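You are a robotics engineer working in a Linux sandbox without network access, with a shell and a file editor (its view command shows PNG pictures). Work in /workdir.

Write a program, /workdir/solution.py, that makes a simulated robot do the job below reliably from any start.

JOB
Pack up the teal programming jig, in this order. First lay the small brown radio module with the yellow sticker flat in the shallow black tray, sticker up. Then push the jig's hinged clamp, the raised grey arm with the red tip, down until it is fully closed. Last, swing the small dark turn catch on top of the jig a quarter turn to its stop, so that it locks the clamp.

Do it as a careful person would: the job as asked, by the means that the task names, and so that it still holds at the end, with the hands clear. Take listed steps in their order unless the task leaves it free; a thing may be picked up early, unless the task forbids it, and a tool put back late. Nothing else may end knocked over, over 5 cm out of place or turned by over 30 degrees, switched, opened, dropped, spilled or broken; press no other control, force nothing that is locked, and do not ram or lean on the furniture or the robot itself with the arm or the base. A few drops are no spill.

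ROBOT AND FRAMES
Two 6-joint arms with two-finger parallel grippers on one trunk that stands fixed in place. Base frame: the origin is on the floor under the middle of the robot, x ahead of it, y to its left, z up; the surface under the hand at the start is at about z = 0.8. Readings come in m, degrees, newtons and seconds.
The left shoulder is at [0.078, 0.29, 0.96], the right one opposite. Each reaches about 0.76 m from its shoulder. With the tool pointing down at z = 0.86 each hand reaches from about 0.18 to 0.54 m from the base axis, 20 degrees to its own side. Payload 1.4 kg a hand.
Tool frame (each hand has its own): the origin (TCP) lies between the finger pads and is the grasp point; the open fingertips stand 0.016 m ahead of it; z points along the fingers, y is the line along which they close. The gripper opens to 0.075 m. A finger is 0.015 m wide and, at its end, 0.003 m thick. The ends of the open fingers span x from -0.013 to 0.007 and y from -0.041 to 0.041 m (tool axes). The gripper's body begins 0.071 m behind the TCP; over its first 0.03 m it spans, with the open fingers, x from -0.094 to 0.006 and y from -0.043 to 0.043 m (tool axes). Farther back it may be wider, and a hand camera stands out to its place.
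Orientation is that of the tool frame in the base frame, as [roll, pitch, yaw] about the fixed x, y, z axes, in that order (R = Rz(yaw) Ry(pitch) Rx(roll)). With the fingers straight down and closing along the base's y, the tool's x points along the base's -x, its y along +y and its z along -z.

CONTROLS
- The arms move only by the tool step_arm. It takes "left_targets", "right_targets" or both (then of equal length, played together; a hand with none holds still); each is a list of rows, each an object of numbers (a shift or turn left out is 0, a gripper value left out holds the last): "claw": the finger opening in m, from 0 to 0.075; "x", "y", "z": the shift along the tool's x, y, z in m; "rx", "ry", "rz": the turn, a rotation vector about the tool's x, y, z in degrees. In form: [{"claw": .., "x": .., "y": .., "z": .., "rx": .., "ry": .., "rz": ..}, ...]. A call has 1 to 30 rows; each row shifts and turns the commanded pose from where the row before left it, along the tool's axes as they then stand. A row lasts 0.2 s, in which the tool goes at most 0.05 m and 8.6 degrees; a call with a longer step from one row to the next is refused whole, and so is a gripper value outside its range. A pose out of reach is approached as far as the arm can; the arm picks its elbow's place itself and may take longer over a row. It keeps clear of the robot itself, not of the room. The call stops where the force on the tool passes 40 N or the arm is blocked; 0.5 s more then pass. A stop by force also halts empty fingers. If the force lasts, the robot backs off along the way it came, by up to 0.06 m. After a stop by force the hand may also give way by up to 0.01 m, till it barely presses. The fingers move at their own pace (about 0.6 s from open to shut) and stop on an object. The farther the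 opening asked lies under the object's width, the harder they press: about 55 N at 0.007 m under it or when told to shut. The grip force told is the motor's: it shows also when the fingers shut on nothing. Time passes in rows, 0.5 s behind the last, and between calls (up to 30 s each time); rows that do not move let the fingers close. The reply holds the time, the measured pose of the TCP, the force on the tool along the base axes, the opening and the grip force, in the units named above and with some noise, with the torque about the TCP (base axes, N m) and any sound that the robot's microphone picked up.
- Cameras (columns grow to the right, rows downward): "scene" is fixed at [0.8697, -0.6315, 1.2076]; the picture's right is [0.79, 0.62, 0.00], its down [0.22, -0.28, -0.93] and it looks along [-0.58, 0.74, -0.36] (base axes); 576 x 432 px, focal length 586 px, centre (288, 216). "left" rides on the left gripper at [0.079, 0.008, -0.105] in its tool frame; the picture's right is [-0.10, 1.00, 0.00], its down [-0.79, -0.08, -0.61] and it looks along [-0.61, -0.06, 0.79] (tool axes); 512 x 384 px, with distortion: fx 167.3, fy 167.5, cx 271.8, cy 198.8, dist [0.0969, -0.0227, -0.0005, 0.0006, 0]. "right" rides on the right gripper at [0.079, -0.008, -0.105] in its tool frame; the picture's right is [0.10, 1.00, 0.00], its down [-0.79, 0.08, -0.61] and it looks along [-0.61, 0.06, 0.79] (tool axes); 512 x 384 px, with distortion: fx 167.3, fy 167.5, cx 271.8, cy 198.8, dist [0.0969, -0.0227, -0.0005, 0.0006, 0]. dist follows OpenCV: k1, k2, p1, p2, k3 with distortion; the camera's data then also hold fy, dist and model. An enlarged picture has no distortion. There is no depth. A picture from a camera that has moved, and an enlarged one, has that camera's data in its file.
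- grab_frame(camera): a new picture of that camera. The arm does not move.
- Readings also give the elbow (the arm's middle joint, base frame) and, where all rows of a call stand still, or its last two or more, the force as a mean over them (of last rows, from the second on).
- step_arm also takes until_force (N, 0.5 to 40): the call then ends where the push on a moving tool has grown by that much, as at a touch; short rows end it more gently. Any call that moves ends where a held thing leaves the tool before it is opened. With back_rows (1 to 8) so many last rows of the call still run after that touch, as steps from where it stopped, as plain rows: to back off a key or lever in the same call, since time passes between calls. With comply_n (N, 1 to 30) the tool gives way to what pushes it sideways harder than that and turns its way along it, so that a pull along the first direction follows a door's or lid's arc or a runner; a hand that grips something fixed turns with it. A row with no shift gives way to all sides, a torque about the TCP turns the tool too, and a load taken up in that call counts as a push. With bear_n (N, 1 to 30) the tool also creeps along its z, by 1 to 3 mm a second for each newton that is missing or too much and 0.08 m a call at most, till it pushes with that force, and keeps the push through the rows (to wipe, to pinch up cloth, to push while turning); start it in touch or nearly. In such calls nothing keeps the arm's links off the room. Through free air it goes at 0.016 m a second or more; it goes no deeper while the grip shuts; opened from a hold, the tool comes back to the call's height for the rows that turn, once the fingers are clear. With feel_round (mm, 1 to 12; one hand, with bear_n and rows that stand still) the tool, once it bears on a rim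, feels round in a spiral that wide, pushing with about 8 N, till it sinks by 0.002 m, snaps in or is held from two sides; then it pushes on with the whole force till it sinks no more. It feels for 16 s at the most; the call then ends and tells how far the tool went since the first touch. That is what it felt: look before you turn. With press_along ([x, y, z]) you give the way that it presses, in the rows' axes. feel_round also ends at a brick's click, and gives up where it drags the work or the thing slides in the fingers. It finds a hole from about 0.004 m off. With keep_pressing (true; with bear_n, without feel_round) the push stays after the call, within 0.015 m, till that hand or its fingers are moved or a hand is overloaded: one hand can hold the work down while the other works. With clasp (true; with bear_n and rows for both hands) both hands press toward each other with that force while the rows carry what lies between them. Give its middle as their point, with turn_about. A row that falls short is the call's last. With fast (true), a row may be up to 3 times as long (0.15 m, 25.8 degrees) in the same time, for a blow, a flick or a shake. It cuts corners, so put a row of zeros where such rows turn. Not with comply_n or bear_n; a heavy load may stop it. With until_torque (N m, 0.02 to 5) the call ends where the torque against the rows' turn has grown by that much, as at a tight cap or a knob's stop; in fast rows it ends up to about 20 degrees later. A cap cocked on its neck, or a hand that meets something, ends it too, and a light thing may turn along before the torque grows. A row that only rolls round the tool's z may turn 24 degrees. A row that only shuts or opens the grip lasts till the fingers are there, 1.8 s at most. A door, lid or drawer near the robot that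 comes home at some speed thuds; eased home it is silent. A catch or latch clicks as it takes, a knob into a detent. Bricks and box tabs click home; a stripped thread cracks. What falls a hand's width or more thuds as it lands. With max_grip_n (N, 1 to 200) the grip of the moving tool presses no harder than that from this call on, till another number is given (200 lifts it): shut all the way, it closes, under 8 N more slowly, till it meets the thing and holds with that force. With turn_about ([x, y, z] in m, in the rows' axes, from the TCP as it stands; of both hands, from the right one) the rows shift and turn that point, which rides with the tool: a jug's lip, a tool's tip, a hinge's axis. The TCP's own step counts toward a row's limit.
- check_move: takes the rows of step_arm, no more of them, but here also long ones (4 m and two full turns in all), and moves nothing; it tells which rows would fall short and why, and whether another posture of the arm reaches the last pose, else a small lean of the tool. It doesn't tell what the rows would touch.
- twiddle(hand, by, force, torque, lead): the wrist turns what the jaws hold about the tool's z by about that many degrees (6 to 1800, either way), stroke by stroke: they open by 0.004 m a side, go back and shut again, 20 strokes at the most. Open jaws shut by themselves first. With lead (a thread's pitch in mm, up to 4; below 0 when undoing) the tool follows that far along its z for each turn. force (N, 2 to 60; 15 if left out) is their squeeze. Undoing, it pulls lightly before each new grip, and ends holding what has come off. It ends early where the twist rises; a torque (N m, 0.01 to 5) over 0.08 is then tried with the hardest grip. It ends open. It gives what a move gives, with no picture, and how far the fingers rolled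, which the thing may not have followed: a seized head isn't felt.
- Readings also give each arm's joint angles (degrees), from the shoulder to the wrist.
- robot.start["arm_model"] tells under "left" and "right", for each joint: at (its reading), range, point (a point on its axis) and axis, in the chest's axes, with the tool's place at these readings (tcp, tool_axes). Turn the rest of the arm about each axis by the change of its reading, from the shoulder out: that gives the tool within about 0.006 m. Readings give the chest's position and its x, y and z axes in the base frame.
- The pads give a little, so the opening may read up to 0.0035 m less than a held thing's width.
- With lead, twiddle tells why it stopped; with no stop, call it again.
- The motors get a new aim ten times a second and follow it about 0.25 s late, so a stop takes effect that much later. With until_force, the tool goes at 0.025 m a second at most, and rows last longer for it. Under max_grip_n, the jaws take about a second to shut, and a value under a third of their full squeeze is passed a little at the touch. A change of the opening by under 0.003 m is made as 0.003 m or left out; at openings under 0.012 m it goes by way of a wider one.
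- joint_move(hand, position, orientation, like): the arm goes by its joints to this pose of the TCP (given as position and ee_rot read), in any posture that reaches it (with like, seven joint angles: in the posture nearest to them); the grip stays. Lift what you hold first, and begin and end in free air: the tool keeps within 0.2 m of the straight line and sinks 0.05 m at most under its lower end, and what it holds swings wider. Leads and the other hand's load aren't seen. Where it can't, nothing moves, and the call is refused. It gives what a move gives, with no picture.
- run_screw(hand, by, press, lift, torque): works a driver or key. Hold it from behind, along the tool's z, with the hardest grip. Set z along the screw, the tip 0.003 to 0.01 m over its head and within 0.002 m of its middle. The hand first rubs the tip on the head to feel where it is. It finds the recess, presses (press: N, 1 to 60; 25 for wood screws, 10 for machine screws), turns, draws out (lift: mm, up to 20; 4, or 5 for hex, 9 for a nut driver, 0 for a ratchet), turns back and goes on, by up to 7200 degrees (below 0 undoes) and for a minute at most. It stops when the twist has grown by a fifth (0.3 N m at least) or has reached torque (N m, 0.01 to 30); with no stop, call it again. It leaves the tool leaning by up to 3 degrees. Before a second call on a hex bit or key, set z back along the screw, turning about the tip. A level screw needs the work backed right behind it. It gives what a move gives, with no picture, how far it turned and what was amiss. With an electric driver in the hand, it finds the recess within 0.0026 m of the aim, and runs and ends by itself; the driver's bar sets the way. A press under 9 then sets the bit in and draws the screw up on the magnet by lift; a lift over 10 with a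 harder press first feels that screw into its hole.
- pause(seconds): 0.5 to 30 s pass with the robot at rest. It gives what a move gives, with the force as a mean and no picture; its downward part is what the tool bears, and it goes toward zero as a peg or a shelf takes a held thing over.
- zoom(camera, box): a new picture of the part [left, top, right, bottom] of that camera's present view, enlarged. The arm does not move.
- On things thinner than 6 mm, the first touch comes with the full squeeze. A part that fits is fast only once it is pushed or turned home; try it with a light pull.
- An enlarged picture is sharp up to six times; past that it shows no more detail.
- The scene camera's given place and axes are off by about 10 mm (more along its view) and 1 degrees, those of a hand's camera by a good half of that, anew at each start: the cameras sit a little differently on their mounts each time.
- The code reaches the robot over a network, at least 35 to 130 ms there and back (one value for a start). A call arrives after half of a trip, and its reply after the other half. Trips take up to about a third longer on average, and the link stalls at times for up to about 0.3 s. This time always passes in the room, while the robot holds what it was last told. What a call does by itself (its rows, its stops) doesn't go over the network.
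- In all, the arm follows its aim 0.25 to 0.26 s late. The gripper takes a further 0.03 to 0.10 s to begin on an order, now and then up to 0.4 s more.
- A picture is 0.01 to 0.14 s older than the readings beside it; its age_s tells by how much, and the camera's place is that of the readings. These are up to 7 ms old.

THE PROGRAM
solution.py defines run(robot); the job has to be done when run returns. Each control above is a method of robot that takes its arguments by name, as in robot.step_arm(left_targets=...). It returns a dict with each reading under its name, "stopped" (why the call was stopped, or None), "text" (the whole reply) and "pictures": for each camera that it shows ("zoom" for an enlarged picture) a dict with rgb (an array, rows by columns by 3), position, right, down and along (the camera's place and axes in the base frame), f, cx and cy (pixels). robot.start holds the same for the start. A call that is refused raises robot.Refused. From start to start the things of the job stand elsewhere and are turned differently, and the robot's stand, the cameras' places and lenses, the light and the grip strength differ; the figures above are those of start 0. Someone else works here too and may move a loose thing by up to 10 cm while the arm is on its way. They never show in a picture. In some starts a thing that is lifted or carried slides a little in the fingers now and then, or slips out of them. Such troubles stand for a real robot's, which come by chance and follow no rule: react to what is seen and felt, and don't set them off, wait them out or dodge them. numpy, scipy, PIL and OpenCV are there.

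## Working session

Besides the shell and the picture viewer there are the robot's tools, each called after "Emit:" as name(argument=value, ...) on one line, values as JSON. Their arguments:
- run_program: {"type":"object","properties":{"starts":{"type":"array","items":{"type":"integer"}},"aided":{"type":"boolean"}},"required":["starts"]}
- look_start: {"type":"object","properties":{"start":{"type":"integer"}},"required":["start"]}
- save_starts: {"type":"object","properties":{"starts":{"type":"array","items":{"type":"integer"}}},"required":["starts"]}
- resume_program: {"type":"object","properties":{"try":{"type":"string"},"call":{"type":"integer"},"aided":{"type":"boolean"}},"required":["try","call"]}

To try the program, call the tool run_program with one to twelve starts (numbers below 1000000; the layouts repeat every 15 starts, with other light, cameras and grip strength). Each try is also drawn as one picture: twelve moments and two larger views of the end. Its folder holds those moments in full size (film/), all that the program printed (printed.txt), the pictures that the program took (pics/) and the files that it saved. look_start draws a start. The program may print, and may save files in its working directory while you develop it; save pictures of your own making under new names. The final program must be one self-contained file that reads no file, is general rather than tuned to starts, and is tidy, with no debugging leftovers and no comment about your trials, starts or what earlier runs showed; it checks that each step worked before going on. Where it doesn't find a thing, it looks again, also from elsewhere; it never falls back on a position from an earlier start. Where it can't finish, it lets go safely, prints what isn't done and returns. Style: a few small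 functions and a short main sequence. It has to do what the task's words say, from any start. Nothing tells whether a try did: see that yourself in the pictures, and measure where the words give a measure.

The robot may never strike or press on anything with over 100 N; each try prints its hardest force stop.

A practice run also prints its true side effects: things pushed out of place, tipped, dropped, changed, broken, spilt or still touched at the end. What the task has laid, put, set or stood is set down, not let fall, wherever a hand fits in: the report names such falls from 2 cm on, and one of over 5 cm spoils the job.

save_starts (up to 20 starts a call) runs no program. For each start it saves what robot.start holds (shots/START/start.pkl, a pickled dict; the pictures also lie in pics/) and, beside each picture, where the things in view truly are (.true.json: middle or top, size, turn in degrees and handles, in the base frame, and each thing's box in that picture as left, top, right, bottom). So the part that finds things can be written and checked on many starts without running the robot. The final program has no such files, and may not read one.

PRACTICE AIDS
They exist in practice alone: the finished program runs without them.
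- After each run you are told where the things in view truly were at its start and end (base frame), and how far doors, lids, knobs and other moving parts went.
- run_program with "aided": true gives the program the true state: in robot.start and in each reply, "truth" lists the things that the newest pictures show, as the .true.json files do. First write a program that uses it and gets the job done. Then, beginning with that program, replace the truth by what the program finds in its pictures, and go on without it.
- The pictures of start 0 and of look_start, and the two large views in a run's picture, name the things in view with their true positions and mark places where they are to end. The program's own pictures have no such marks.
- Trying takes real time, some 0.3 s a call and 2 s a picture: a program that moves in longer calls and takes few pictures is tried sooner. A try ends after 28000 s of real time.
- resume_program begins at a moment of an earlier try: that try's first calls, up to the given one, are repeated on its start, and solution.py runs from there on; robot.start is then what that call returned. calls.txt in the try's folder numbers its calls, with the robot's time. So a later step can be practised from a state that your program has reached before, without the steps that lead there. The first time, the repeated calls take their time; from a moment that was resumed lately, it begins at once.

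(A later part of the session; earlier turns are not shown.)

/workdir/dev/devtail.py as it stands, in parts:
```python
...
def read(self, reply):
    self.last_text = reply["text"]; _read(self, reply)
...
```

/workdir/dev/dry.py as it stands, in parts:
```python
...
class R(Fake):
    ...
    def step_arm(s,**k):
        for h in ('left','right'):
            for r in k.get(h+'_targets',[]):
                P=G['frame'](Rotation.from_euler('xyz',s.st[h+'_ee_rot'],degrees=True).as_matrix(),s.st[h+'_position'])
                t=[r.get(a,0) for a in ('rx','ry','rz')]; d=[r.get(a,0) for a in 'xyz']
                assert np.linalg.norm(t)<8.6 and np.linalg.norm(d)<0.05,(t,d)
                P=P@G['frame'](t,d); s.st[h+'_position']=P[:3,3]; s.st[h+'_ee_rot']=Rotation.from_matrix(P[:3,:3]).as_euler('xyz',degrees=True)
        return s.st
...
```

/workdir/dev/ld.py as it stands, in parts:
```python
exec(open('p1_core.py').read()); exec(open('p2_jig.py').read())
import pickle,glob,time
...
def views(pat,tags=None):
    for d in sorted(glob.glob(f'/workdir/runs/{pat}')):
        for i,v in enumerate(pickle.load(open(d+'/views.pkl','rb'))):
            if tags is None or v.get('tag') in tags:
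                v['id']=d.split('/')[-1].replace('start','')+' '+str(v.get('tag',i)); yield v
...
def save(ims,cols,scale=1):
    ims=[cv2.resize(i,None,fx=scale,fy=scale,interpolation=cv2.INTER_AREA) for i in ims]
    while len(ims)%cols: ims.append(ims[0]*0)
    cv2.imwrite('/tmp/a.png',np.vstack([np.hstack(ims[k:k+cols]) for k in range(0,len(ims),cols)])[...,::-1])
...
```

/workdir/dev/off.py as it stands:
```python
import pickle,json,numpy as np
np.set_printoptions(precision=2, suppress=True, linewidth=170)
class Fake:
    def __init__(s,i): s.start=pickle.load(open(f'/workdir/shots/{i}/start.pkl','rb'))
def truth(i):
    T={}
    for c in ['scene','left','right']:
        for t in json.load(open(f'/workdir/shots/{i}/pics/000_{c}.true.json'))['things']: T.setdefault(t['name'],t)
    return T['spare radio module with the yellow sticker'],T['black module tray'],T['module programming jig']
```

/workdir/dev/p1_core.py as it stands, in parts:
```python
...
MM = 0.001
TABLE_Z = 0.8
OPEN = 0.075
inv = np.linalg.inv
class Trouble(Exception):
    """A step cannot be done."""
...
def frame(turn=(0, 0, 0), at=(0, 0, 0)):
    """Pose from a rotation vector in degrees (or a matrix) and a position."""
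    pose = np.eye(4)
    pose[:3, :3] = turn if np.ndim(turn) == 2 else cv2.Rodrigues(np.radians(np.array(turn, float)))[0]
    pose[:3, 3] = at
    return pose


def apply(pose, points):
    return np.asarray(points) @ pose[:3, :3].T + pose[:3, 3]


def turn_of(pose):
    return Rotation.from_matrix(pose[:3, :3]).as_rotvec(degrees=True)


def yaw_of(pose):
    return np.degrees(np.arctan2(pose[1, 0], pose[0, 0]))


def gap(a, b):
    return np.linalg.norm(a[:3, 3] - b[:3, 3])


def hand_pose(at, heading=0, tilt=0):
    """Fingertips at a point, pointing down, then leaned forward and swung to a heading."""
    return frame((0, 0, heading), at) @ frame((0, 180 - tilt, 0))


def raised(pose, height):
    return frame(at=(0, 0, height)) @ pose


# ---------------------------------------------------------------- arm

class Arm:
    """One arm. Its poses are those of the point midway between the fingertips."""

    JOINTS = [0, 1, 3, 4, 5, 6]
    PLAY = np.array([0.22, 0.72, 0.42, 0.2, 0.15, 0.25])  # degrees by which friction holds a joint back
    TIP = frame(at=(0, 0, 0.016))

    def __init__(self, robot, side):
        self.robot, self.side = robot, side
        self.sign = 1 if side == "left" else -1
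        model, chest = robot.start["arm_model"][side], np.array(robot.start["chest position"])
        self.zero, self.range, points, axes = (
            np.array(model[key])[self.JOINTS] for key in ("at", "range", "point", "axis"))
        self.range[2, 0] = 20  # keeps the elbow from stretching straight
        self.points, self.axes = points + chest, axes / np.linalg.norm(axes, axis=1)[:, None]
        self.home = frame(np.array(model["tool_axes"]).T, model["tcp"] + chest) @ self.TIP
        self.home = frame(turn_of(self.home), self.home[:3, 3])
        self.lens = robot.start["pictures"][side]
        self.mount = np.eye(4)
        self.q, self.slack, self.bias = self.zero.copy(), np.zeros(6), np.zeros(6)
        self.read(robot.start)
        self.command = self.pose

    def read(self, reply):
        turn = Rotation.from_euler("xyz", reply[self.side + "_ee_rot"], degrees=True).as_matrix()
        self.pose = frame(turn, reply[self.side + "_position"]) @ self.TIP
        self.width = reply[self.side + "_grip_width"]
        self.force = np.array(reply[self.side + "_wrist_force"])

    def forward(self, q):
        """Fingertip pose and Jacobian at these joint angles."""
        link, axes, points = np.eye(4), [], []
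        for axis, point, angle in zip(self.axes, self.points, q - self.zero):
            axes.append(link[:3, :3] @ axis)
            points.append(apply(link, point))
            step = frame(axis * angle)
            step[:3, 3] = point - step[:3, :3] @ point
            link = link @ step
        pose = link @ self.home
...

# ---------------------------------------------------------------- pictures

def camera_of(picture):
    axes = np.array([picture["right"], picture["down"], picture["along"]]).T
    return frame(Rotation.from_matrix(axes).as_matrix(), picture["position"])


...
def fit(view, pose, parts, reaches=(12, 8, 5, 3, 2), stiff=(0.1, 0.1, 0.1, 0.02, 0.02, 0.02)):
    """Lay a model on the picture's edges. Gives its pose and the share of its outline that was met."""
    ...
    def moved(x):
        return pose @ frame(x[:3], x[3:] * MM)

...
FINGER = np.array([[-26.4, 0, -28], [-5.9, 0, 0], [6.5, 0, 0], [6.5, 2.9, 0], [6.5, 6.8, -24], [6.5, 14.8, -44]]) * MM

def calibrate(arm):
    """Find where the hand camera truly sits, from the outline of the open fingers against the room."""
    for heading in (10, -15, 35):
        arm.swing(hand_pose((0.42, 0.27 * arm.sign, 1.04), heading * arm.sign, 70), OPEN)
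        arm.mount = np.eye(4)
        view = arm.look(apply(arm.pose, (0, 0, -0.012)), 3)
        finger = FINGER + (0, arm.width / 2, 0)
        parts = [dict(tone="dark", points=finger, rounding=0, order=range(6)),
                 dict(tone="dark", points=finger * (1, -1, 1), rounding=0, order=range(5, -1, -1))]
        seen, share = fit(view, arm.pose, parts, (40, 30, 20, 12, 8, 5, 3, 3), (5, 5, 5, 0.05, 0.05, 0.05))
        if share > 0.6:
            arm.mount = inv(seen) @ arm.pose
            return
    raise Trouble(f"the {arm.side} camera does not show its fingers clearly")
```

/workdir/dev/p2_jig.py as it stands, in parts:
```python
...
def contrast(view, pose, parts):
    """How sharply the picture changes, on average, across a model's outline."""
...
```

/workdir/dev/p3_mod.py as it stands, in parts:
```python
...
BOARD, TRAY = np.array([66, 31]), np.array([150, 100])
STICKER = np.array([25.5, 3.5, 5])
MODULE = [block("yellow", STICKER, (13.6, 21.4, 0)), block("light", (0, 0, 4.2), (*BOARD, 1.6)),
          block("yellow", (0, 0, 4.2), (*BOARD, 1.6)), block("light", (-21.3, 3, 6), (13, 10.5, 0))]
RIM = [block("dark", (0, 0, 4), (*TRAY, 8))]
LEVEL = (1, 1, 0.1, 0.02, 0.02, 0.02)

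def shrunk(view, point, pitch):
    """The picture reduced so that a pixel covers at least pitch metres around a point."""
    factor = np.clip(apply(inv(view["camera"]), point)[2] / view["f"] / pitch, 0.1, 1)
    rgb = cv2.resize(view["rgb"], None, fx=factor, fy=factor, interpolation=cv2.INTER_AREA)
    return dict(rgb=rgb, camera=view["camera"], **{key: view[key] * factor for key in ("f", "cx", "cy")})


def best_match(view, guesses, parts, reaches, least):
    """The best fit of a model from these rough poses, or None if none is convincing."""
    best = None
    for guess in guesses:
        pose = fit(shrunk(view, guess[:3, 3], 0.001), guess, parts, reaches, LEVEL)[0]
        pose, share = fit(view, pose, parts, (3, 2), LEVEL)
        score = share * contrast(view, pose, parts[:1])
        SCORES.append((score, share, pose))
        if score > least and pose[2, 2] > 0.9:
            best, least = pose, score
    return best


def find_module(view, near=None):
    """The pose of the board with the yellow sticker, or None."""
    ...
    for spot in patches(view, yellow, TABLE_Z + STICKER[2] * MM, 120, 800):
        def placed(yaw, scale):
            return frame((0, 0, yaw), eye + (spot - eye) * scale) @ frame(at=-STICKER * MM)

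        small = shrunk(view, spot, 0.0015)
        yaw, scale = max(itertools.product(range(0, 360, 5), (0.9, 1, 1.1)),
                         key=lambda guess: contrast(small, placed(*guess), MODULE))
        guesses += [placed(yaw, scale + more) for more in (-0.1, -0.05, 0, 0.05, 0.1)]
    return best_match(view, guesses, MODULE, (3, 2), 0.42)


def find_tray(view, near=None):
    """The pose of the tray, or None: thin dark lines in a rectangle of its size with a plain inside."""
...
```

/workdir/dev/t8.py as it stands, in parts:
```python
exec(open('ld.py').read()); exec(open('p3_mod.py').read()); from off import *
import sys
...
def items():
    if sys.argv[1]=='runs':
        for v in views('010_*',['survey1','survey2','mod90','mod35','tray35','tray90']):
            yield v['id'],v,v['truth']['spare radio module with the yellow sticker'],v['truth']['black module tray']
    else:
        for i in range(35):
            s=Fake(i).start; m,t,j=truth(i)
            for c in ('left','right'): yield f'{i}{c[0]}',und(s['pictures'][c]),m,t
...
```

View /tmp/a.png

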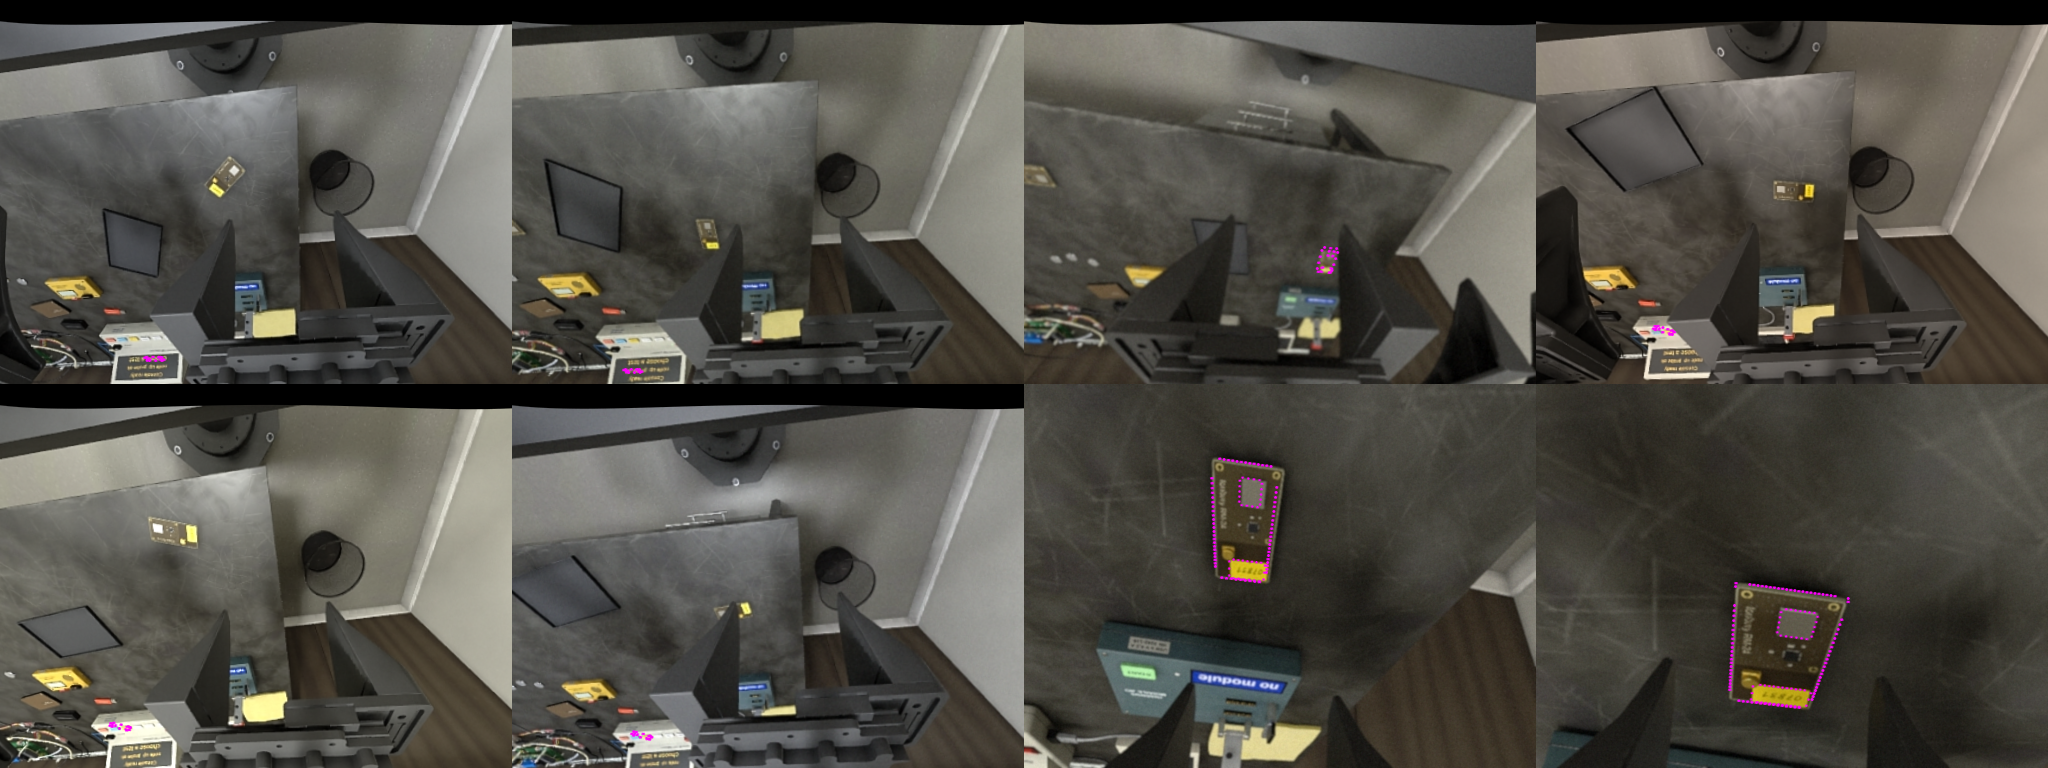

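```bash
cd /workdir/dev; python3 - <<'E'
import re,numpy as np
np.set_printoptions(precision=2,suppress=True,linewidth=170)
E,S=[],[]
for l in open('../runs/008_start1/printed.txt'):
    if 'q err' in l:
        a=[np.array(x.split(),float) for x in re.findall(r'\[([^\]]*)\]',l)]
        E.append(a[1]);S.append(a[2])
E,S=np.array(E),np.array(S)
for j in range(6):
    lag=S[:,j]-E[:,j]
    print(j,'lead+',lag[S[:,j]>0.9*S[:,j].max()].mean().round(2),lag[S[:,j]>0.9*S[:,j].max()].std().round(2),'lead-',lag[S[:,j]<0.9*S[:,j].min()].mean().round(2),lag[S[:,j]<0.9*S[:,j].min()].std().round(2),S[:,j].max())
E
python3 - <<'E'
import os; os.chdir('/workdir/dev')
exec(open('ld.py').read())
ims=[]
for v in views('010_start6'):
    if v['f']>450 and len(ims)<5 and v['hand' if 'hand' in v else 'camera'][2,3]>0.95: ims.append(v['rgb'])
for v in views('009_start11'): ims.append(v['rgb'])
save(ims,4,0.7)
E
```

```text
0 lead+ 0.19 0.06 lead- -0.21 0.06 0.22
1 lead+ 0.73 0.17 lead- -0.99 0.17 0.72
2 lead+ 0.5 0.2 lead- -0.18 0.41 0.42
3 lead+ -0.1 0.3 lead- -0.37 0.28 0.2
4 lead+ 0.37 0.14 lead- -0.05 0.11 0.15
5 lead+ 0.35 0.13 lead- -0.08 0.11 0.25
```

View /tmp/a.png

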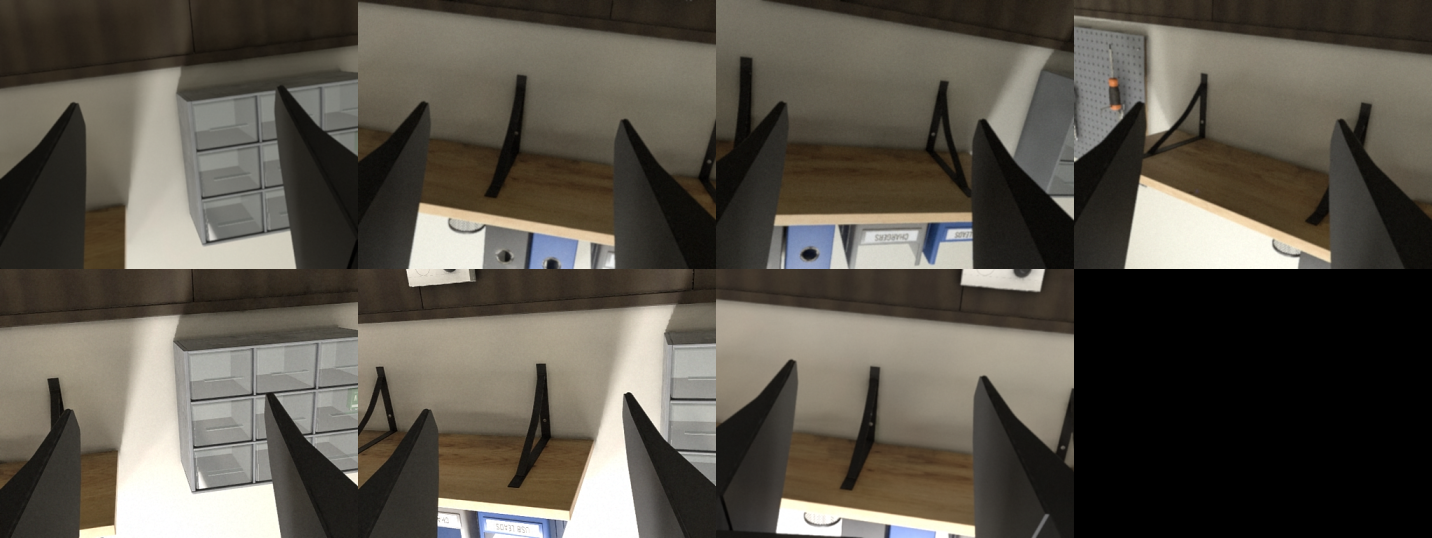

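```bash
cd /workdir/dev; cat > t10.py <<'E'
exec(open('ld.py').read()); from off import *
for v in list(views('009_*'))+[v for v in views('010_*') if v['f']>450 and v['camera'][2,3]>0.97]:
    i=int(v['id'].split()[0][4:]); a=Arm(Fake(i),v['name'])
    pose=v['camera']@inv(inv(a.home)@camera_of(a.lens))
    finger = FINGER + (0, 0.075 / 2, 0)
    parts = [dict(tone="dark", points=finger, rounding=0, order=range(6)),
             dict(tone="dark", points=finger * (1, -1, 1), rounding=0, order=range(5, -1, -1))]
    seen, share = fit(v, pose, parts, (40, 30, 20, 12, 8, 5, 3, 3), (5, 5, 5, 0.05, 0.05, 0.05))
    t0=time.time()
    shifts=[pose@frame(at=np.array(s)*MM) for s in itertools.product((-6,6),repeat=3)]
    F=[fit(v,g,parts,(30,20,12,8,5,3,3),(5, 5, 5, 0.05, 0.05, 0.05)) for g in shifts]
    s2,sh2=max(F,key=lambda f:f[1])
    print(v['id'],v['name'],f'{share:.2f}',(inv(seen)@pose)[:3,3]/MM,f'| {sh2:.2f}',(inv(s2)@pose)[:3,3]/MM,sum(f[1]>sh2-0.05 for f in F),round(time.time()-t0,1))
E
python3 t10.py
```

```text
009_10 cal left 0.76 [-7.    3.2  12.42] | 0.76 [-7.    3.2  12.41] 4 0.4
009_10 cal right 0.71 [-2.38  1.88  4.99] | 0.71 [-2.38  1.88  4.99] 2 0.5
009_11 0 left 0.31 [-0.83 -0.29 20.93] | 0.82 [7.26 4.84 9.41] 2 0.5
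009_11 cal left 0.48 [-0.44 -0.22 20.83] | 0.92 [7.2  4.8  9.49] 2 0.4
009_11 cal right 0.84 [ 1.26  3.39 -5.03] | 0.84 [ 1.26  3.39 -5.03] 3 0.4
009_12 cal left 0.88 [ 4.35  1.02 -4.02] | 0.88 [ 4.35  1.02 -4.03] 5 0.5
009_12 cal right 0.91 [ 7.07 -0.91 -5.2 ] | 0.91 [ 7.08 -0.91 -5.2 ] 4 0.5
009_13 cal left 0.84 [-9.4   0.22  6.64] | 0.84 [-9.4   0.22  6.64] 4 0.5
009_13 cal right 0.99 [-1.6  -0.16 -1.91] | 1.00 [-1.6  -0.16 -1.89] 6 0.8
009_14 cal left 0.88 [0.55 1.14 4.82] | 0.88 [0.55 1.13 4.82] 7 0.5
009_14 cal right 0.82 [ 2.81 -5.11  1.36] | 0.82 [ 2.81 -5.1   1.38] 4 0.5
009_3 cal left 0.69 [ -0.65 -11.01  -4.62] | 0.85 [ -0.58 -11.03  -4.76] 4 0.4
009_3 cal right 0.79 [-1.83 -1.76 -0.39] | 0.79 [-1.83 -1.76 -0.39] 4 0.4
009_4 cal left 0.90 [0.63 0.97 3.13] | 0.90 [0.63 0.97 3.13] 6 0.4
009_4 cal right 0.82 [ 0.55  2.28 -8.16] | 0.82 [ 0.55  2.29 -8.17] 3 0.4
009_5 cal left 0.97 [ 2.01 -2.92 -6.91] | 0.97 [ 2.   -2.92 -6.92] 4 0.4
009_5 cal right 0.81 [1.4  2.45 9.81] | 0.81 [1.4  2.45 9.81] 4 0.4
009_6 cal left 0.95 [-5.63  0.45  3.47] | 0.95 [-5.64  0.45  3.47] 6 0.4
009_6 cal right 0.60 [2.05 5.08 2.9 ] | 0.60 [2.05 5.08 2.91] 4 0.4
009_7 cal left 0.76 [-0.96 -4.58 11.1 ] | 0.76 [-0.97 -4.58 11.1 ] 3 0.4
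009_7 cal right 0.73 [-3.67  0.96  2.83] | 0.73 [-3.67  0.96  2.83] 6 0.4
009_8 cal left 0.73 [-3.98 -5.9   5.77] | 0.73 [-3.98 -5.9   5.77] 3 0.4
009_8 cal right 0.63 [ 2.14 -8.67  6.05] | 0.63 [ 2.14 -8.68  6.05] 2 0.5
009_9 cal left 0.89 [7.97 4.57 4.8 ] | 0.90 [7.97 4.57 4.79] 2 0.5
009_9 cal right 0.90 [-6.68 -2.31 -6.63] | 0.90 [-6.68 -2.31 -6.63] 3 0.4
010_12 cal left 0.88 [ 4.34  1.03 -4.  ] | 0.88 [ 4.34  1.03 -4.01] 5 0.4
010_12 cal right 0.92 [ 7.07 -0.9  -5.18] | 0.92 [ 7.07 -0.91 -5.19] 4 0.4
010_14 cal left 0.85 [0.56 1.11 4.87] | 0.85 [0.56 1.11 4.87] 6 0.4
010_14 cal right 0.78 [ 2.81 -5.11  1.37] | 0.78 [ 2.81 -5.11  1.39] 4 0.4
010_2 cal left 0.92 [ 8.81 -4.28 -6.38] | 0.92 [ 8.81 -4.28 -6.38] 2 0.4
010_2 1 right 0.58 [-8.04  5.2  11.95] | 0.58 [-8.03  5.2  11.94] 3 0.4
010_2 cal right 0.72 [-8.    5.18 11.97] | 0.72 [-8.01  5.18 11.96] 4 0.4
010_4 cal left 0.91 [0.62 0.95 3.19] | 0.91 [0.62 0.96 3.17] 6 0.4
010_4 cal right 0.82 [ 0.55  2.28 -8.14] | 0.82 [ 0.55  2.28 -8.15] 4 0.4
010_6 cal left 0.95 [-5.64  0.45  3.47] | 0.95 [-5.64  0.45  3.48] 6 0.4
010_6 1 right 0.59 [2.04 5.09 2.94] | 0.60 [2.06 5.08 2.88] 4 0.4
010_6 2 right 0.58 [2.04 5.09 3.03] | 0.58 [2.04 5.09 3.05] 3 0.4
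010_6 cal right 0.69 [2.02 5.17 3.19] | 0.70 [2.03 5.19 3.16] 4 0.5
010_7 cal left 0.76 [-0.96 -4.58 11.09] | 0.76 [-0.96 -4.58 11.11] 3 0.4
010_7 cal right 0.74 [-3.67  0.96  2.82] | 0.74 [-3.67  0.95  2.83] 6 0.4
010_9 cal left 0.89 [7.97 4.57 4.8 ] | 0.90 [7.97 4.57 4.79] 2 0.4
010_9 cal right 0.87 [-6.7  -2.32 -6.59] | 0.87 [-6.7  -2.31 -6.58] 4 0.4
```

```bash
cd /workdir/dev; mkdir -p old; cp p1_core.py p2_jig.py p3_mod.py devtail.py old/; python3 - <<'E'
s=open('p1_core.py').read()
a=s.index('# ---------------------------------------------------------------- arm'); b=s.index('# ---------------------------------------------------------------- pictures')
arm='''# ---------------------------------------------------------------- arm

class Arm:
    """One arm. Its poses are those of the point midway between the fingertips."""

    JOINTS = [0, 1, 3, 4, 5, 6]
    PLAY = np.array([0.2, 0.8, 0.35, 0.14, 0.2, 0.22])  # degrees by which friction holds a joint back
    TIP = frame(at=(0, 0, 0.016))

    def __init__(self, robot, side):
        self.robot, self.side = robot, side
        self.sign = 1 if side == "left" else -1
        model, chest = robot.start["arm_model"][side], np.array(robot.start["chest position"])
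        self.zero, self.range, points, axes = (
            np.array(model[key])[self.JOINTS] for key in ("at", "range", "point", "axis"))
        self.range[2, 0] = 20  # keeps the elbow from stretching straight
        self.points, self.axes = points + chest, axes / np.linalg.norm(axes, axis=1)[:, None]
        home = frame(np.array(model["tool_axes"]).T, model["tcp"] + chest) @ self.TIP
        self.home = frame(turn_of(home), home[:3, 3])
        self.read(robot.start)
        self.lens = robot.start["pictures"][side]
        self.eye, self.mount = inv(self.pose) @ camera_of(self.lens), np.eye(4)
        self.command, self.q, self.slack, self.bias = self.pose, self.zero, np.zeros(6), np.zeros(6)

    def read(self, reply):
        turn = Rotation.from_euler("xyz", reply[self.side + "_ee_rot"], degrees=True).as_matrix()
        self.pose = frame(turn, reply[self.side + "_position"]) @ self.TIP
        self.width = reply[self.side + "_grip_width"]

    def forward(self, q):
        """Fingertip pose and Jacobian at these joint angles."""
        link, axes, points = np.eye(4), [], []
        for axis, point, angle in zip(self.axes, self.points, q - self.zero):
            axes.append(link[:3, :3] @ axis)
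            points.append(apply(link, point))
            step = frame(axis * angle)
            step[:3, 3] = point - step[:3, :3] @ point
            link = link @ step
        pose = link @ self.home
        return pose, np.vstack([np.radians(np.cross(axes, pose[:3, 3] - points)).T / MM, np.transpose(axes)])

    def solve(self, goal, q, margin=1.5):
        """Joint angles near q for a pose, or None if it is out of reach."""
        for _ in range(25):
            pose, jacobian = self.forward(q)
            error = np.r_[(goal[:3, 3] - pose[:3, 3]) / MM, turn_of(goal @ inv(pose))]
            if np.abs(error).max() < 0.02:
                return q
            step = np.linalg.lstsq(jacobian, error, rcond=1e-3)[0]
            q = np.clip(q + step / max(1, np.abs(step).max() / 30), *(self.range + [margin, -margin]).T)
        return None

    def route(self, q, goals, step, margin=1.5):
        """Joint angles along straight lines from q through these poses, or None if they leave the reach."""
        path, start = [], self.forward(q)[0]
        for goal in goals:
            turn, shift = turn_of(goal @ inv(start)), goal[:3, 3] - start[:3, 3]
            count = int(max(np.linalg.norm(shift) / step, np.linalg.norm(turn) / 5)) + 1
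            for part in np.linspace(0, 1, count + 1)[1:]:
                pose = frame(frame(turn * part)[:3, :3] @ start[:3, :3], start[:3, 3] + shift * part)
                before, q = q, self.solve(pose, q, margin)
                if q is None or np.abs(q - before).max() > 40:
                    return None
                path.append(q)
            start = goal
        return path

    def reaches(self, first, *goals, margin=6):
        """Whether the first pose and the lines on from it can be reached, with some degrees to spare."""
        q = self.solve(first, self.zero, margin)
        return q is not None and self.route(q, goals, 0.05, margin) is not None

    def play(self, path, claw):
        """Follow a path of joint angles, leading each joint by its friction."""
        if path is None:
            raise Trouble("a place is out of reach")
        for first in range(0, len(path), 30):
            rows = []
            for q in path[first:first + 30]:
                self.slack = np.clip(self.slack + 8 * (q - self.q), -self.PLAY, self.PLAY)
                self.q, command = q, self.forward(q + self.slack + self.bias)[0]
                step = self.TIP @ inv(self.command) @ command @ inv(self.TIP)
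                rows.append(dict(zip(("x", "y", "z", "rx", "ry", "rz"), np.r_[step[:3, 3], turn_of(step)].tolist())))
                self.command = command
            if claw is not None:
                rows[0]["claw"] = claw
            self.send(rows)

    def send(self, rows, **options):
        reply = self.robot.step_arm(**{self.side + "_targets": rows}, **options)
        self.read(reply)
        if reply["stopped"] or "out of reach" in reply["text"]:
            self.q = np.array(reply[self.side + "_joint angles"])[self.JOINTS]
            self.command, self.slack, self.bias = self.pose, np.zeros(6), np.zeros(6)
            raise Trouble(f"the {self.side} arm was stopped ({reply['stopped'] or 'out of reach'})")

    def swing(self, goal, claw=None):
        """Go through free air to a pose, all joints together."""
        q = self.solve(goal, self.zero)
        if q is None:
            raise Trouble("a place is out of reach")
        self.bias = np.zeros(6)
        count = int(np.abs(q - self.q).sum() / 6 + gap(goal, self.pose) / 0.06) + 1
        self.play(np.linspace(self.q, q, count + 1)[1:], claw)

    def glide(self, *goals, step=0.01, claw=None):
        """Go in straight lines through these poses, by about step metres a row."""
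        self.play(self.route(self.q, goals, step), claw)

    def anchor(self):
        """In free air: count the next moves from where the arm has really got to."""
        q = self.solve(self.pose, self.q, -5)
        if q is not None:
            self.bias, self.q = np.clip(self.bias + self.q - q, -1.5, 1.5), q

    def grip(self, width, force=200):
        self.send([{"claw": width}], max_grip_n=force)

    def look(self, point, power):
        """Enlarged hand picture around a point, with the camera's place corrected."""
        view = zoom(self.robot, self.side, dict(self.lens, camera=self.pose @ self.mount @ self.eye), point, power)
        self.pose = view["camera"] @ inv(self.eye)
        return dict(view, camera=self.pose @ self.mount @ self.eye)


'''
s=s[:a]+arm+s[b:]
a=s.index('def calibrate(arm)')
s=s[:a]+'''def park(arm, heading=20):
    arm.swing(hand_pose((0.38, 0.4 * arm.sign, 1.05), heading * arm.sign, 70), OPEN)


def calibrate(arm):
    """Find where the hand camera truly sits, from the outline of the open fingers against the room."""
    finger = FINGER + (0, OPEN / 2, 0)
    parts = [dict(tone="dark", points=finger, rounding=0, order=range(6)),
             dict(tone="dark", points=finger * (1, -1, 1), rounding=0, order=range(5, -1, -1))]
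    for heading in (20, -10, 45, -30):
        park(arm, heading)
        view = arm.look(apply(arm.pose, (0, 0, -0.012)), 3)
        seen, share = max((fit(view, arm.pose @ frame(at=shift), parts, (30, 20, 12, 8, 5, 3, 3), (5, 5, 5, 0.05, 0.05, 0.05))
                           for shift in itertools.product((-0.008, 0, 0.008), repeat=3)), key=lambda f: f[1])
        if share > 0.55:
            arm.mount = inv(seen) @ arm.pose
            return
    raise Trouble(f"the {arm.side} camera does not show its fingers clearly")
'''
open('p1_core.py','w').write(s)

s=open('p3_mod.py').read()
s=s.replace("        SCORES.append((score, share, pose))\n","")
s=s.replace('''        def placed(yaw, scale):
            return frame((0, 0, yaw), eye + (spot - eye) * scale) @ frame(at=-STICKER * MM)

        small = shrunk(view, spot, 0.0015)
        yaw, scale = max(itertools.product(range(0, 360, 5), (0.9, 1, 1.1)),
                         key=lambda guess: contrast(small, placed(*guess), MODULE))
        guesses += [placed(yaw, scale + more) for more in (-0.1, -0.05, 0, 0.05, 0.1)]
''','''        def placed(yaw, scale):
            return frame((0, 0, yaw), eye + (spot - eye) * scale) @ frame(at=-STICKER * MM)

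        if spot[0] < REACH:
            small = shrunk(view, spot, 0.0015)
            yaw, _ = max(itertools.product(range(0, 360, 5), (0.85, 1, 1.15)),
                         key=lambda guess: contrast(small, placed(*guess), MODULE))
            guesses += [placed(yaw, scale) for scale in np.arange(0.75, 1.26, 0.05)]
''').replace("LEVEL = (1,","REACH = 0.7\nLEVEL = (1,")
open('p3_mod.py','w').write(s)
E
cat > p4_move.py <<'E'


# ---------------------------------------------------------------- step 1: the module into the tray

HOVER, LOW = 0.07, 0.022


def scene_look(robot, point, power):
    picture = robot.start["pictures"]["scene"]
    return zoom(robot, "scene", dict(picture, camera=camera_of(picture)), point, power)


def views_around(arm):
    """Pictures of the table from one place after another."""
    for x, y, heading, tilt in ((0.3, 0.15, 0, 8), (0.39, 0.06, 0, 16), (0.3, 0.02, -25, 12), (0.36, 0.3, 0, 14),
                                (0.44, 0.12, -15, 30)):
        arm.swing(hand_pose((x, y * arm.sign, 1.0), heading * arm.sign, tilt), OPEN)
        yield arm.look(apply(arm.pose, (0.05, 0, 0.2)), 1.4)
    park(arm)
    yield scene_look(arm.robot, (0.42, -0.08, TABLE_Z), 1.3)


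def search(arm, **finders):
    """Look around until each of these things has been seen."""
    found = dict.fromkeys(finders)
    for view in views_around(arm):
        found = {name: finders[name](view) if pose is None else pose for name, pose in found.items()}
        missing = [name for name, pose in found.items() if pose is None]
        if not missing:
            return [frame((0, 0, yaw_of(pose)), (*pose[:2, 3], TABLE_Z)) for pose in found.values()]
    raise Trouble(f"the {missing[0]} is not to be seen")


def over(thing, heading, tilt, height):
    """Hand pose with the fingertips' lowest corner this high over a thing's middle."""
    return hand_pose(thing[:3, 3] + (0, 0, height + 0.0065 * np.sin(np.radians(tilt))), heading, tilt)


def plan_carry(arms, module, tray):
    """An arm and tilt, the turn of the hand against the module, and its heading over the tray."""
    for tilt, arm, flip in itertools.product(range(10, 41, 5), arms, (0, 180)):
        start = yaw_of(module) + flip
        take = [over(module, start, tilt, height) for height in (HOVER, -0.01, LOW)]
        if arm.reaches(*take):
            for end in sorted(start + np.arange(-120, 121, 15),
                              key=lambda end: abs(end - start) / 2 + abs((end - yaw_of(tray) + 90) % 180 - 90)):
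                lay = [over(tray, end, tilt, height) for height in (LOW, -0.01, HOVER)]
                if arm.reaches(*lay) and arm.reaches(take[-1], lay[0]):
                    return arm, tilt, flip, end
    return None


def sight(arm, find, thing, power):
    """The thing's pose, from a look at where it was or else from wider looks."""
    for view in (lambda: arm.look(thing[:3, 3], power), lambda: arm.look(thing[:3, 3], 1.1),
                 lambda: scene_look(arm.robot, thing[:3, 3], 2)):
        seen = find(view(), thing)
        if seen is not None:
            return seen
    raise Trouble("a thing is no longer where it was")


def close_in(arm, find, thing, power, pose_over, high):
    """Come down close over a thing, looking anew at each stage; follow it at height high if it has moved."""
    height = high
    for _ in range(6):
        arm.glide(pose_over(thing, height), step=0.015)
        seen = sight(arm, find, thing, power)
        arm.anchor()
        shift, thing = gap(seen, thing), seen
        if height == LOW and shift < 0.01:
            return thing
        if height < high and shift > 0.04:
            arm.glide(raised(arm.pose, high - height))
        height = high if shift > 0.04 else LOW
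    raise Trouble("a thing does not keep its place")


def touch_down(arm, pose):
    """Lower the hand toward this pose and on, until what is under it stops it."""
    arm.glide(raised(pose, 0.004), step=0.005)
    for depth in range(0, 25, 4):
        before = arm.pose[2, 3]
        arm.glide(raised(pose, -depth * MM))
        if before - arm.pose[2, 3] < 0.0015:
            return


def holds_module(arm):
    return abs(arm.width / MM - BOARD[1]) < 5


def let_go(arm):
    """Set down what the hand holds, open it and lift it clear."""
    if holds_module(arm):
        touch_down(arm, raised(arm.pose, -LOW))
    ...


def lies_in(module, tray):
    if module is None or tray is None:
        return False
    corners = np.array([[-1, -1], [-1, 1], [1, -1], [1, 1]]) * BOARD / 2
    inside = apply(inv(tray) @ module, np.c_[corners, np.zeros(4)] * MM)[:, :2] / MM
    return (np.abs(inside) < TRAY / 2 - 1).all()


def carry_module(arms):
    left, right = arms
    module, tray = search(right, module=find_module, tray=find_tray)
    arm, tilt, flip, heading = plan_carry((right, left), module, tray)
    print("plan", arm.side, tilt, flip, heading)
    if arm is left:
        park(right)

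    def over_module(module, height):
        return over(module, yaw_of(module) + flip, tilt, height)

    def over_tray(tray, height):
        return over(tray, heading, tilt, height)

    arm.swing(over_tray(tray, HOVER), 0.055)
    tray = sight(arm, find_tray, tray, 1.5)
    arm.swing(over_module(module, HOVER))
    module = close_in(arm, find_module, module, 2.2, over_module, HOVER)
    touch_down(arm, over_module(module, 0))
    arm.grip(0, 25)
    print("width", arm.width)
    if not holds_module(arm):
        raise Trouble("the module was missed")
    arm.glide(over_module(module, LOW), step=0.005)
    arm.anchor()
    tray = close_in(arm, find_tray, tray, 1.3, over_tray, LOW)
    print("width", arm.width)
    touch_down(arm, over_tray(tray, 0.002))
    arm.grip(0.045)
    arm.glide(over_tray(tray, HOVER))
    view = arm.look(tray[:3, 3], 1.5)
    print("lies in", lies_in(find_module(view), find_tray(view, tray)))
E
cat > e6.py <<'E'


def run(robot):
    arms = Arm(robot, "left"), Arm(robot, "right")
    for arm in arms:
        calibrate(arm)
    carry_module(arms)
E
cat > devtail.py <<'E'


import pickle, traceback
np.set_printoptions(precision=1, suppress=True, linewidth=170)
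_run, _zoom, _look, _send, _read = run, zoom, Arm.look, Arm.send, Arm.read
VIEWS, WATCH, LOG = [], [], open("log.txt", "w")
def log(*a): print(*a, file=LOG, flush=True)
def zoom(*a):
    v = _zoom(*a); v["name"] = a[1]; VIEWS.append(v); return v
def look(self, *a):
    v = _look(self, *a); v["hand"] = self.pose; VIEWS[-1] = v; return v
def show(p):
    return "None" if p is None else f"{p[:3,3]/MM} tilt {turn_of(frame((0,0,-yaw_of(p)))@p)[:2]} yaw {yaw_of(p):.0f}"
def run(robot):
    try:
        _run(robot)
    except Exception:
        print(traceback.format_exc())
    pickle.dump([{k: w for k, w in v.items() if k != "tones"} for v in VIEWS], open("views.pkl", "wb"))
def read(self, reply):
    self.reply = reply; _read(self, reply)
def send(self, rows, **k):
    import sys
    who = [f.name for f in traceback.extract_stack()[-5:-1] if f.name not in ("play", "glide", "swing", "_run", "run")]
    want = self.forward(self.q)[0]
    try:
        _send(self, rows, **k)
    except Trouble as e:
        log("   !!", e, self.reply["text"][-300:].replace("\n", " | ")); raise
    finally:
        r = self.reply
        log(f" {r['t']:.0f}s {self.side[0]} {'/'.join(who[-2:])} n{len(rows)} at {self.pose[:3,3]/MM} err {(self.pose-want)[:3,3]/MM} F {np.array(r[self.side+'_wrist_force'])} w {self.width/MM:.1f}",
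            *[l for l in r["text"].split("\n") if "sound" in l or "hear" in l or "slid" in l or "left the" in l])
        if WATCH:
            sc = self.robot.start["pictures"]["scene"]
            v = _zoom(self.robot, "scene", dict(sc, camera=camera_of(sc)), WATCH[0] if WATCH[0] is not None else self.pose[:3, 3], 5)
            v["name"] = "watch"; VIEWS.append(v)
Arm.look, Arm.send, Arm.read = look, send, read
def wrap(name):
    f = globals()[name]
    def g(view, *a):
        p = f(view, *a); log(f"   {name} #{len(VIEWS)-1}", show(p)); return p
    globals()[name] = g
for _n in ("find_module", "find_tray", "find_jig"):
    if _n in globals(): wrap(_n)
E
cat p1_core.py p2_jig.py p3_mod.py p4_move.py e6.py devtail.py > ../solution.py
cat > t11.py <<'E'
for f in ('p1_core','p2_jig','p3_mod','p4_move'): exec(open(f+'.py').read())
from off import *; import time
for i in range(15):
    r=Fake(i); m,t,j=truth(i); L,R=Arm(r,'left'),Arm(r,'right')
    t0=time.time(); p=plan_carry((R,L),frame((0,0,m['yaw']),(*m['centre'][:2],0.8)),frame((0,0,t['yaw']+90),(*t['centre'][:2],0.8)))
    print(i,p and (p[0].side,*p[1:]),round(time.time()-t0,1))
for a in (L,R):
    print([a.solve(hand_pose((x, y * a.sign, 1.0), heading * a.sign, tilt),a.zero) is not None for x, y, heading, tilt in ((0.3, 0.15, 0, 8), (0.39, 0.06, 0, 16), (0.3, 0.02, -25, 12), (0.36, 0.3, 0, 14),(0.44, 0.12, -15, 30))])
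    print([a.solve(hand_pose((0.38, 0.4 * a.sign, 1.05), h * a.sign, 70),a.zero) for h in (20,-10,45,-30)])
E
python3 t11.py
```

```text
0 ('right', 10, 0, np.float64(-20.0)) 0.0
1 ('right', 10, 0, np.float64(96.0)) 0.0
2 ('right', 10, 0, np.float64(87.0)) 0.0
3 ('right', 10, 180, np.float64(435.0)) 0.0
4 ('right', 15, 0, np.float64(-21.0)) 0.2
5 ('right', 15, 0, np.float64(95.0)) 0.2
6 ('right', 25, 0, np.float64(5.0)) 0.5
7 ('right', 10, 180, np.float64(-23.0)) 0.0
8 ('right', 10, 180, np.float64(47.0)) 0.0
9 ('right', 10, 0, np.float64(-70.0)) 0.0
10 ('right', 10, 180, np.float64(111.0)) 0.0
11 ('left', 10, 180, np.float64(391.0)) 0.0
12 ('left', 10, 0, np.float64(36.0)) 0.1
13 ('right', 10, 0, np.float64(29.999999999999996)) 0.0
14 ('right', 10, 0, np.float64(-36.0)) 0.0
[True, True, True, True, True]
[array([-15.01, -37.89, 139.22,   8.75,  94.69,   1.7 ]), array([-37.39, -29.04, 133.28,  14.03,  46.25, -20.4 ]), array([  2.89, -28.85, 133.13,  14.22, 134.2 ,  20.72]), array([-43.93, -13.22, 118.  ,  37.96,  25.45, -49.88])]
[True, True, True, True, True]
[array([-15.05, -37.9 , 139.25,   8.71,  94.65,   1.7 ]), array([-37.43, -29.06, 133.31,  14.03,  46.2 , -20.42]), array([  2.86, -28.86, 133.16,  14.17, 134.16,  20.71]), array([-43.97, -13.21, 117.99,  38.04,  25.42, -49.98])]
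```

Emit:
run_program(starts=[4,6,11])

```text
start 4: the program ran to its end; ended at 89 s after 30 calls; force stops 0; side effects: spare module is still touched; picture: runs/012_start4/film.png
truly, at the start (base frame, m): spare radio module with the yellow sticker middle [0.426, 0.072, 0.805], turned 9.0 degrees; black module tray middle [0.397, -0.091, 0.804], turned -111.0 degrees; jig clamp middle [0.646, 0.074, 0.881], turned to 105.0 degrees (shut 0.0, open 105.0); jig turn catch middle [0.593, 0.102, 0.852], turned to 90.0 degrees (shut 0.0, open 90.0); spare radio module with the orange sticker middle [0.39, -0.274, 0.805], turned -90.0 degrees; START key middle [0.554, -0.008, 0.83], slid to -0.0 (shut 0.0, open 0.002); spare radio module with the blue sticker middle [0.39, -0.374, 0.805], turned -90.0 degrees; module programming jig middle [0.59, 0.04, 0.823], turned -90.0 degrees; tester contact arm middle [0.549, -0.306, 0.834], turned to -40.0 degrees (shut -40.0, open 0.0); coin cell tester middle [0.54, -0.33, 0.811], turned -90.0 degrees
truly, at the end (base frame, m): spare radio module with the yellow sticker middle [0.413, -0.067, 0.821], turned -25.0 degrees; black module tray middle [0.418, -0.042, 0.804], turned -113.0 degrees; jig clamp middle [0.646, 0.074, 0.881], turned to 105.0 degrees (shut 0.0, open 105.0); jig turn catch middle [0.593, 0.102, 0.852], turned to 90.0 degrees (shut 0.0, open 90.0); START key middle [0.554, -0.008, 0.83], slid to -0.0 (shut 0.0, open 0.002); spare radio module with the orange sticker middle [0.39, -0.274, 0.805], turned -90.0 degrees; module programming jig middle [0.59, 0.04, 0.823], turned -90.0 degrees; spare radio module with the blue sticker middle [0.39, -0.374, 0.805], turned -90.0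 degrees; tester contact arm middle [0.549, -0.306, 0.834], turned to -40.0 degrees (shut -40.0, open 0.0); coin cell tester middle [0.54, -0.33, 0.811], turned -90.0 degrees; coin cell marked A middle [0.515, -0.45, 0.802], turned 30.0 degrees; coin cell marked B middle [0.503, -0.486, 0.802], turned 30.0 degrees; coin cell marked C middle [0.515, -0.522, 0.802], turned 30.0 degrees; jig USB lead middle [0.735, -0.021, 0.807]; PING key middle [0.728, -0.165, 0.84], slid to -0.0 (shut 0.0, open 0.002); memory stick middle [0.647, -0.296, 0.804], turned -11.0 degrees
truly, parts that move: jig clamp turns from 0 (shut) to 105 (open) degrees: 105 at the start, 105 to 105 on the way, 105 at the end; jig turn catch turns from 0 (shut) to 90 (open) degrees: 90 at the start, 90 to 90 on the way, 90 at the end; START key slides from 0 (shut) to 2 (open) mm: -0 at the start, -0 to -0 on the way, -0 at the end; tester contact arm turns from -40 (shut) to 0 (open) degrees: -40 at the start, -40 to -40 on the way, -40 at the end; FLASH key slides from 0 (shut) to 2 (open) mm: -0 at the start, -0 to -0 on the way, -0 at the end; METER key slides from 0 (shut) to 2 (open) mm: -0 at the start, -0 to -0 on the way, -0 at the end; HALT key slides from 0 (shut) to 2 (open) mm: -0 at the start, -0 to -0 on the way, -0 at the end; SAVE key slides from 0 (shut) to 2 (open) mm: -0 at the start, -0 to -0 on the way, -0 at the end
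plan left 15 0 -24.05004341402671
width 0.0304
Traceback (most recent call last):
  File "solution.py", line 713, in run
    _run(robot)
    ~~~~^^^^^^^
  File "solution.py", line 697, in run
    carry_module(arms)
    ~~~~~~~~~~~~^^^^^^
  File "solution.py", line 684, in carry_module
    tray = close_in(arm, find_tray, tray, 1.3, over_tray, LOW)
  File "solution.py", line 618, in close_in
    arm.glide(pose_over(thing, height), step=0.015)
    ~~~~~~~~~^^^^^^^^^^^^^^^^^^^^^^^^^^^^^^^^^^^^^^
  File "solution.py", line 162, in glide
    self.play(self.route(self.q, goals, step), claw)
    ~~~~~~~~~^^^^^^^^^^^^^^^^^^^^^^^^^^^^^^^^^^^^^^^
  File "solution.py", line 130, in play
    raise Trouble("a place is out of reach")
<run_path>.Trouble: a place is out of reach

start 6: the program ran to its end; ended at 77 s after 32 calls; force stops 0; side effects: none; picture: runs/012_start6/film.png
truly, at the start (base frame, m): spare radio module with the yellow sticker middle [0.488, 0.055, 0.805], turned 5.0 degrees; black module tray middle [0.485, -0.167, 0.804], turned -88.0 degrees; jig clamp middle [0.696, 0.074, 0.881], turned to 105.0 degrees (shut 0.0, open 105.0); jig turn catch middle [0.643, 0.102, 0.852], turned to 90.0 degrees (shut 0.0, open 90.0); START key middle [0.604, -0.008, 0.83], slid to -0.0 (shut 0.0, open 0.002); module programming jig middle [0.64, 0.04, 0.823], turned -90.0 degrees; spare radio module with the orange sticker middle [0.362, -0.45, 0.805], turned -90.0 degrees
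truly, at the end (base frame, m): spare radio module with the yellow sticker middle [0.479, -0.165, 0.807], turned 4.0 degrees; black module tray middle [0.486, -0.165, 0.804], turned -88.0 degrees; jig clamp middle [0.696, 0.074, 0.881], turned to 105.0 degrees (shut 0.0, open 105.0); jig turn catch middle [0.643, 0.102, 0.852], turned to 90.0 degrees (shut 0.0, open 90.0); tester contact arm middle [0.599, -0.306, 0.834], turned to -40.0 degrees (shut -40.0, open 0.0); START key middle [0.604, -0.008, 0.83], slid to -0.0 (shut 0.0, open 0.002); coin cell tester middle [0.59, -0.33, 0.811], turned -90.0 degrees; memory stick middle [0.697, -0.296, 0.804], turned -11.0 degrees; module programming jig middle [0.64, 0.04, 0.823], turned -90.0 degrees; PING key middle [0.778, -0.165, 0.84], slid to -0.0 (shut 0.0, open 0.002); LOG key middle [0.778, -0.199, 0.84], slid to -0.0 (shut 0.0, open 0.002); METER key middle [0.778, -0.233, 0.84], slid to -0.0 (shut 0.0, open 0.002); coin cell marked A middle [0.565, -0.45, 0.802], turned 30.0 degrees; FLASH key middle [0.778, -0.267, 0.84], slid to -0.0 (shut 0.0, open 0.002); SAVE key middle [0.778, -0.301, 0.84], slid to -0.0 (shut 0.0, open 0.002); console power switch middle [0.812, -0.158, 0.84], turned to 12.0 degrees (shut -12.0, open 12.0)
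truly, parts that move: jig clamp turns from 0 (shut) to 105 (open) degrees: 105 at the start, 105 to 105 on the way, 105 at the end; jig turn catch turns from 0 (shut) to 90 (open) degrees: 90 at the start, 90 to 90 on the way, 90 at the end; START key slides from 0 (shut) to 2 (open) mm: -0 at the start, -0 to -0 on the way, -0 at the end; tester contact arm turns from -40 (shut) to 0 (open) degrees: -40 at the start, -40 to -40 on the way, -40 at the end; LOG key slides from 0 (shut) to 2 (open) mm: -0 at the start, -0 to -0 on the way, -0 at the end; PING key slides from 0 (shut) to 2 (open) mm: -0 at the start, -0 to -0 on the way, -0 at the end; METER key slides from 0 (shut) to 2 (open) mm: -0 at the start, -0 to -0 on the way, -0 at the end; FLASH key slides from 0 (shut) to 2 (open) mm: -0 at the start, -0 to -0 on the way, -0 at the end
plan right 25 0 1.2744771526086032
width 0.0304
width 0.0304
lies in True

start 11: the program ran to its end; ended at 90 s after 32 calls; force stops 0; side effects: none; picture: runs/012_start11/film.png
truly, at the start (base frame, m): spare radio module with the yellow sticker middle [0.497, 0.095, 0.805], turned 166.0 degrees; black module tray middle [0.349, -0.023, 0.804], turned -50.0 degrees; jig clamp middle [0.696, 0.074, 0.881], turned to 105.0 degrees (shut 0.0, open 105.0); jig turn catch middle [0.643, 0.102, 0.852], turned to 90.0 degrees (shut 0.0, open 90.0); spare radio module with the orange sticker middle [0.44, -0.256, 0.805], turned -90.0 degrees; spare radio module with the blue sticker middle [0.44, -0.356, 0.805], turned -90.0 degrees; START key middle [0.604, -0.008, 0.83], slid to -0.0 (shut 0.0, open 0.002); module programming jig middle [0.64, 0.04, 0.823], turned -90.0 degrees; tester contact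 arm middle [0.599, -0.306, 0.834], turned to -40.0 degrees (shut -40.0, open 0.0)
truly, at the end (base frame, m): spare radio module with the yellow sticker middle [0.352, -0.016, 0.807], turned -148.0 degrees; black module tray middle [0.346, -0.019, 0.804], turned -50.0 degrees; jig clamp middle [0.696, 0.074, 0.881], turned to 105.0 degrees (shut 0.0, open 105.0); jig turn catch middle [0.643, 0.102, 0.852], turned to 90.0 degrees (shut 0.0, open 90.0); spare radio module with the orange sticker middle [0.44, -0.256, 0.805], turned -90.0 degrees; START key middle [0.604, -0.008, 0.83], slid to -0.0 (shut 0.0, open 0.002); spare radio module with the blue sticker middle [0.44, -0.356, 0.805], turned -90.0 degrees; module programming jig middle [0.64, 0.04, 0.823], turned -90.0 degrees; coin cell marked A middle [0.565, -0.45, 0.802], turned 30.0 degrees; coin cell marked B middle [0.553, -0.486, 0.802], turned 30.0 degrees; tester contact arm middle [0.599, -0.306, 0.834], turned to -40.0 degrees (shut -40.0, open 0.0); coin cell tester middle [0.59, -0.33, 0.811], turned -90.0 degrees; coin cell marked C middle [0.565, -0.522, 0.802], turned 30.0 degrees; bronze pocket drive middle [0.67, -0.46, 0.804], turned -78.0 degrees; memory stick middle [0.697, -0.296, 0.804], turned -11.0 degrees; jig USB lead middle [0.785, -0.021, 0.807]
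truly, parts that move: jig clamp turns from 0 (shut) to 105 (open) degrees: 105 at the start, 105 to 105 on the way, 105 at the end; jig turn catch turns from 0 (shut) to 90 (open) degrees: 90 at the start, 90 to 90 on the way, 90 at the end; START key slides from 0 (shut) to 2 (open) mm: -0 at the start, -0 to -0 on the way, -0 at the end; tester contact arm turns from -40 (shut) to 0 (open) degrees: -40 at the start, -40 to -40 on the way, -40 at the end; PING key slides from 0 (shut) to 2 (open) mm: -0 at the start, -0 to -0 on the way, -0 at the end; top drawer unit drawer slides from 0 (shut) to 455 (open) mm: 0 at the start, 0 to 0 on the way, 0 at the end
plan left 10 180 390.6700020251387
width 0.0304
width 0.0304
lies in True
```

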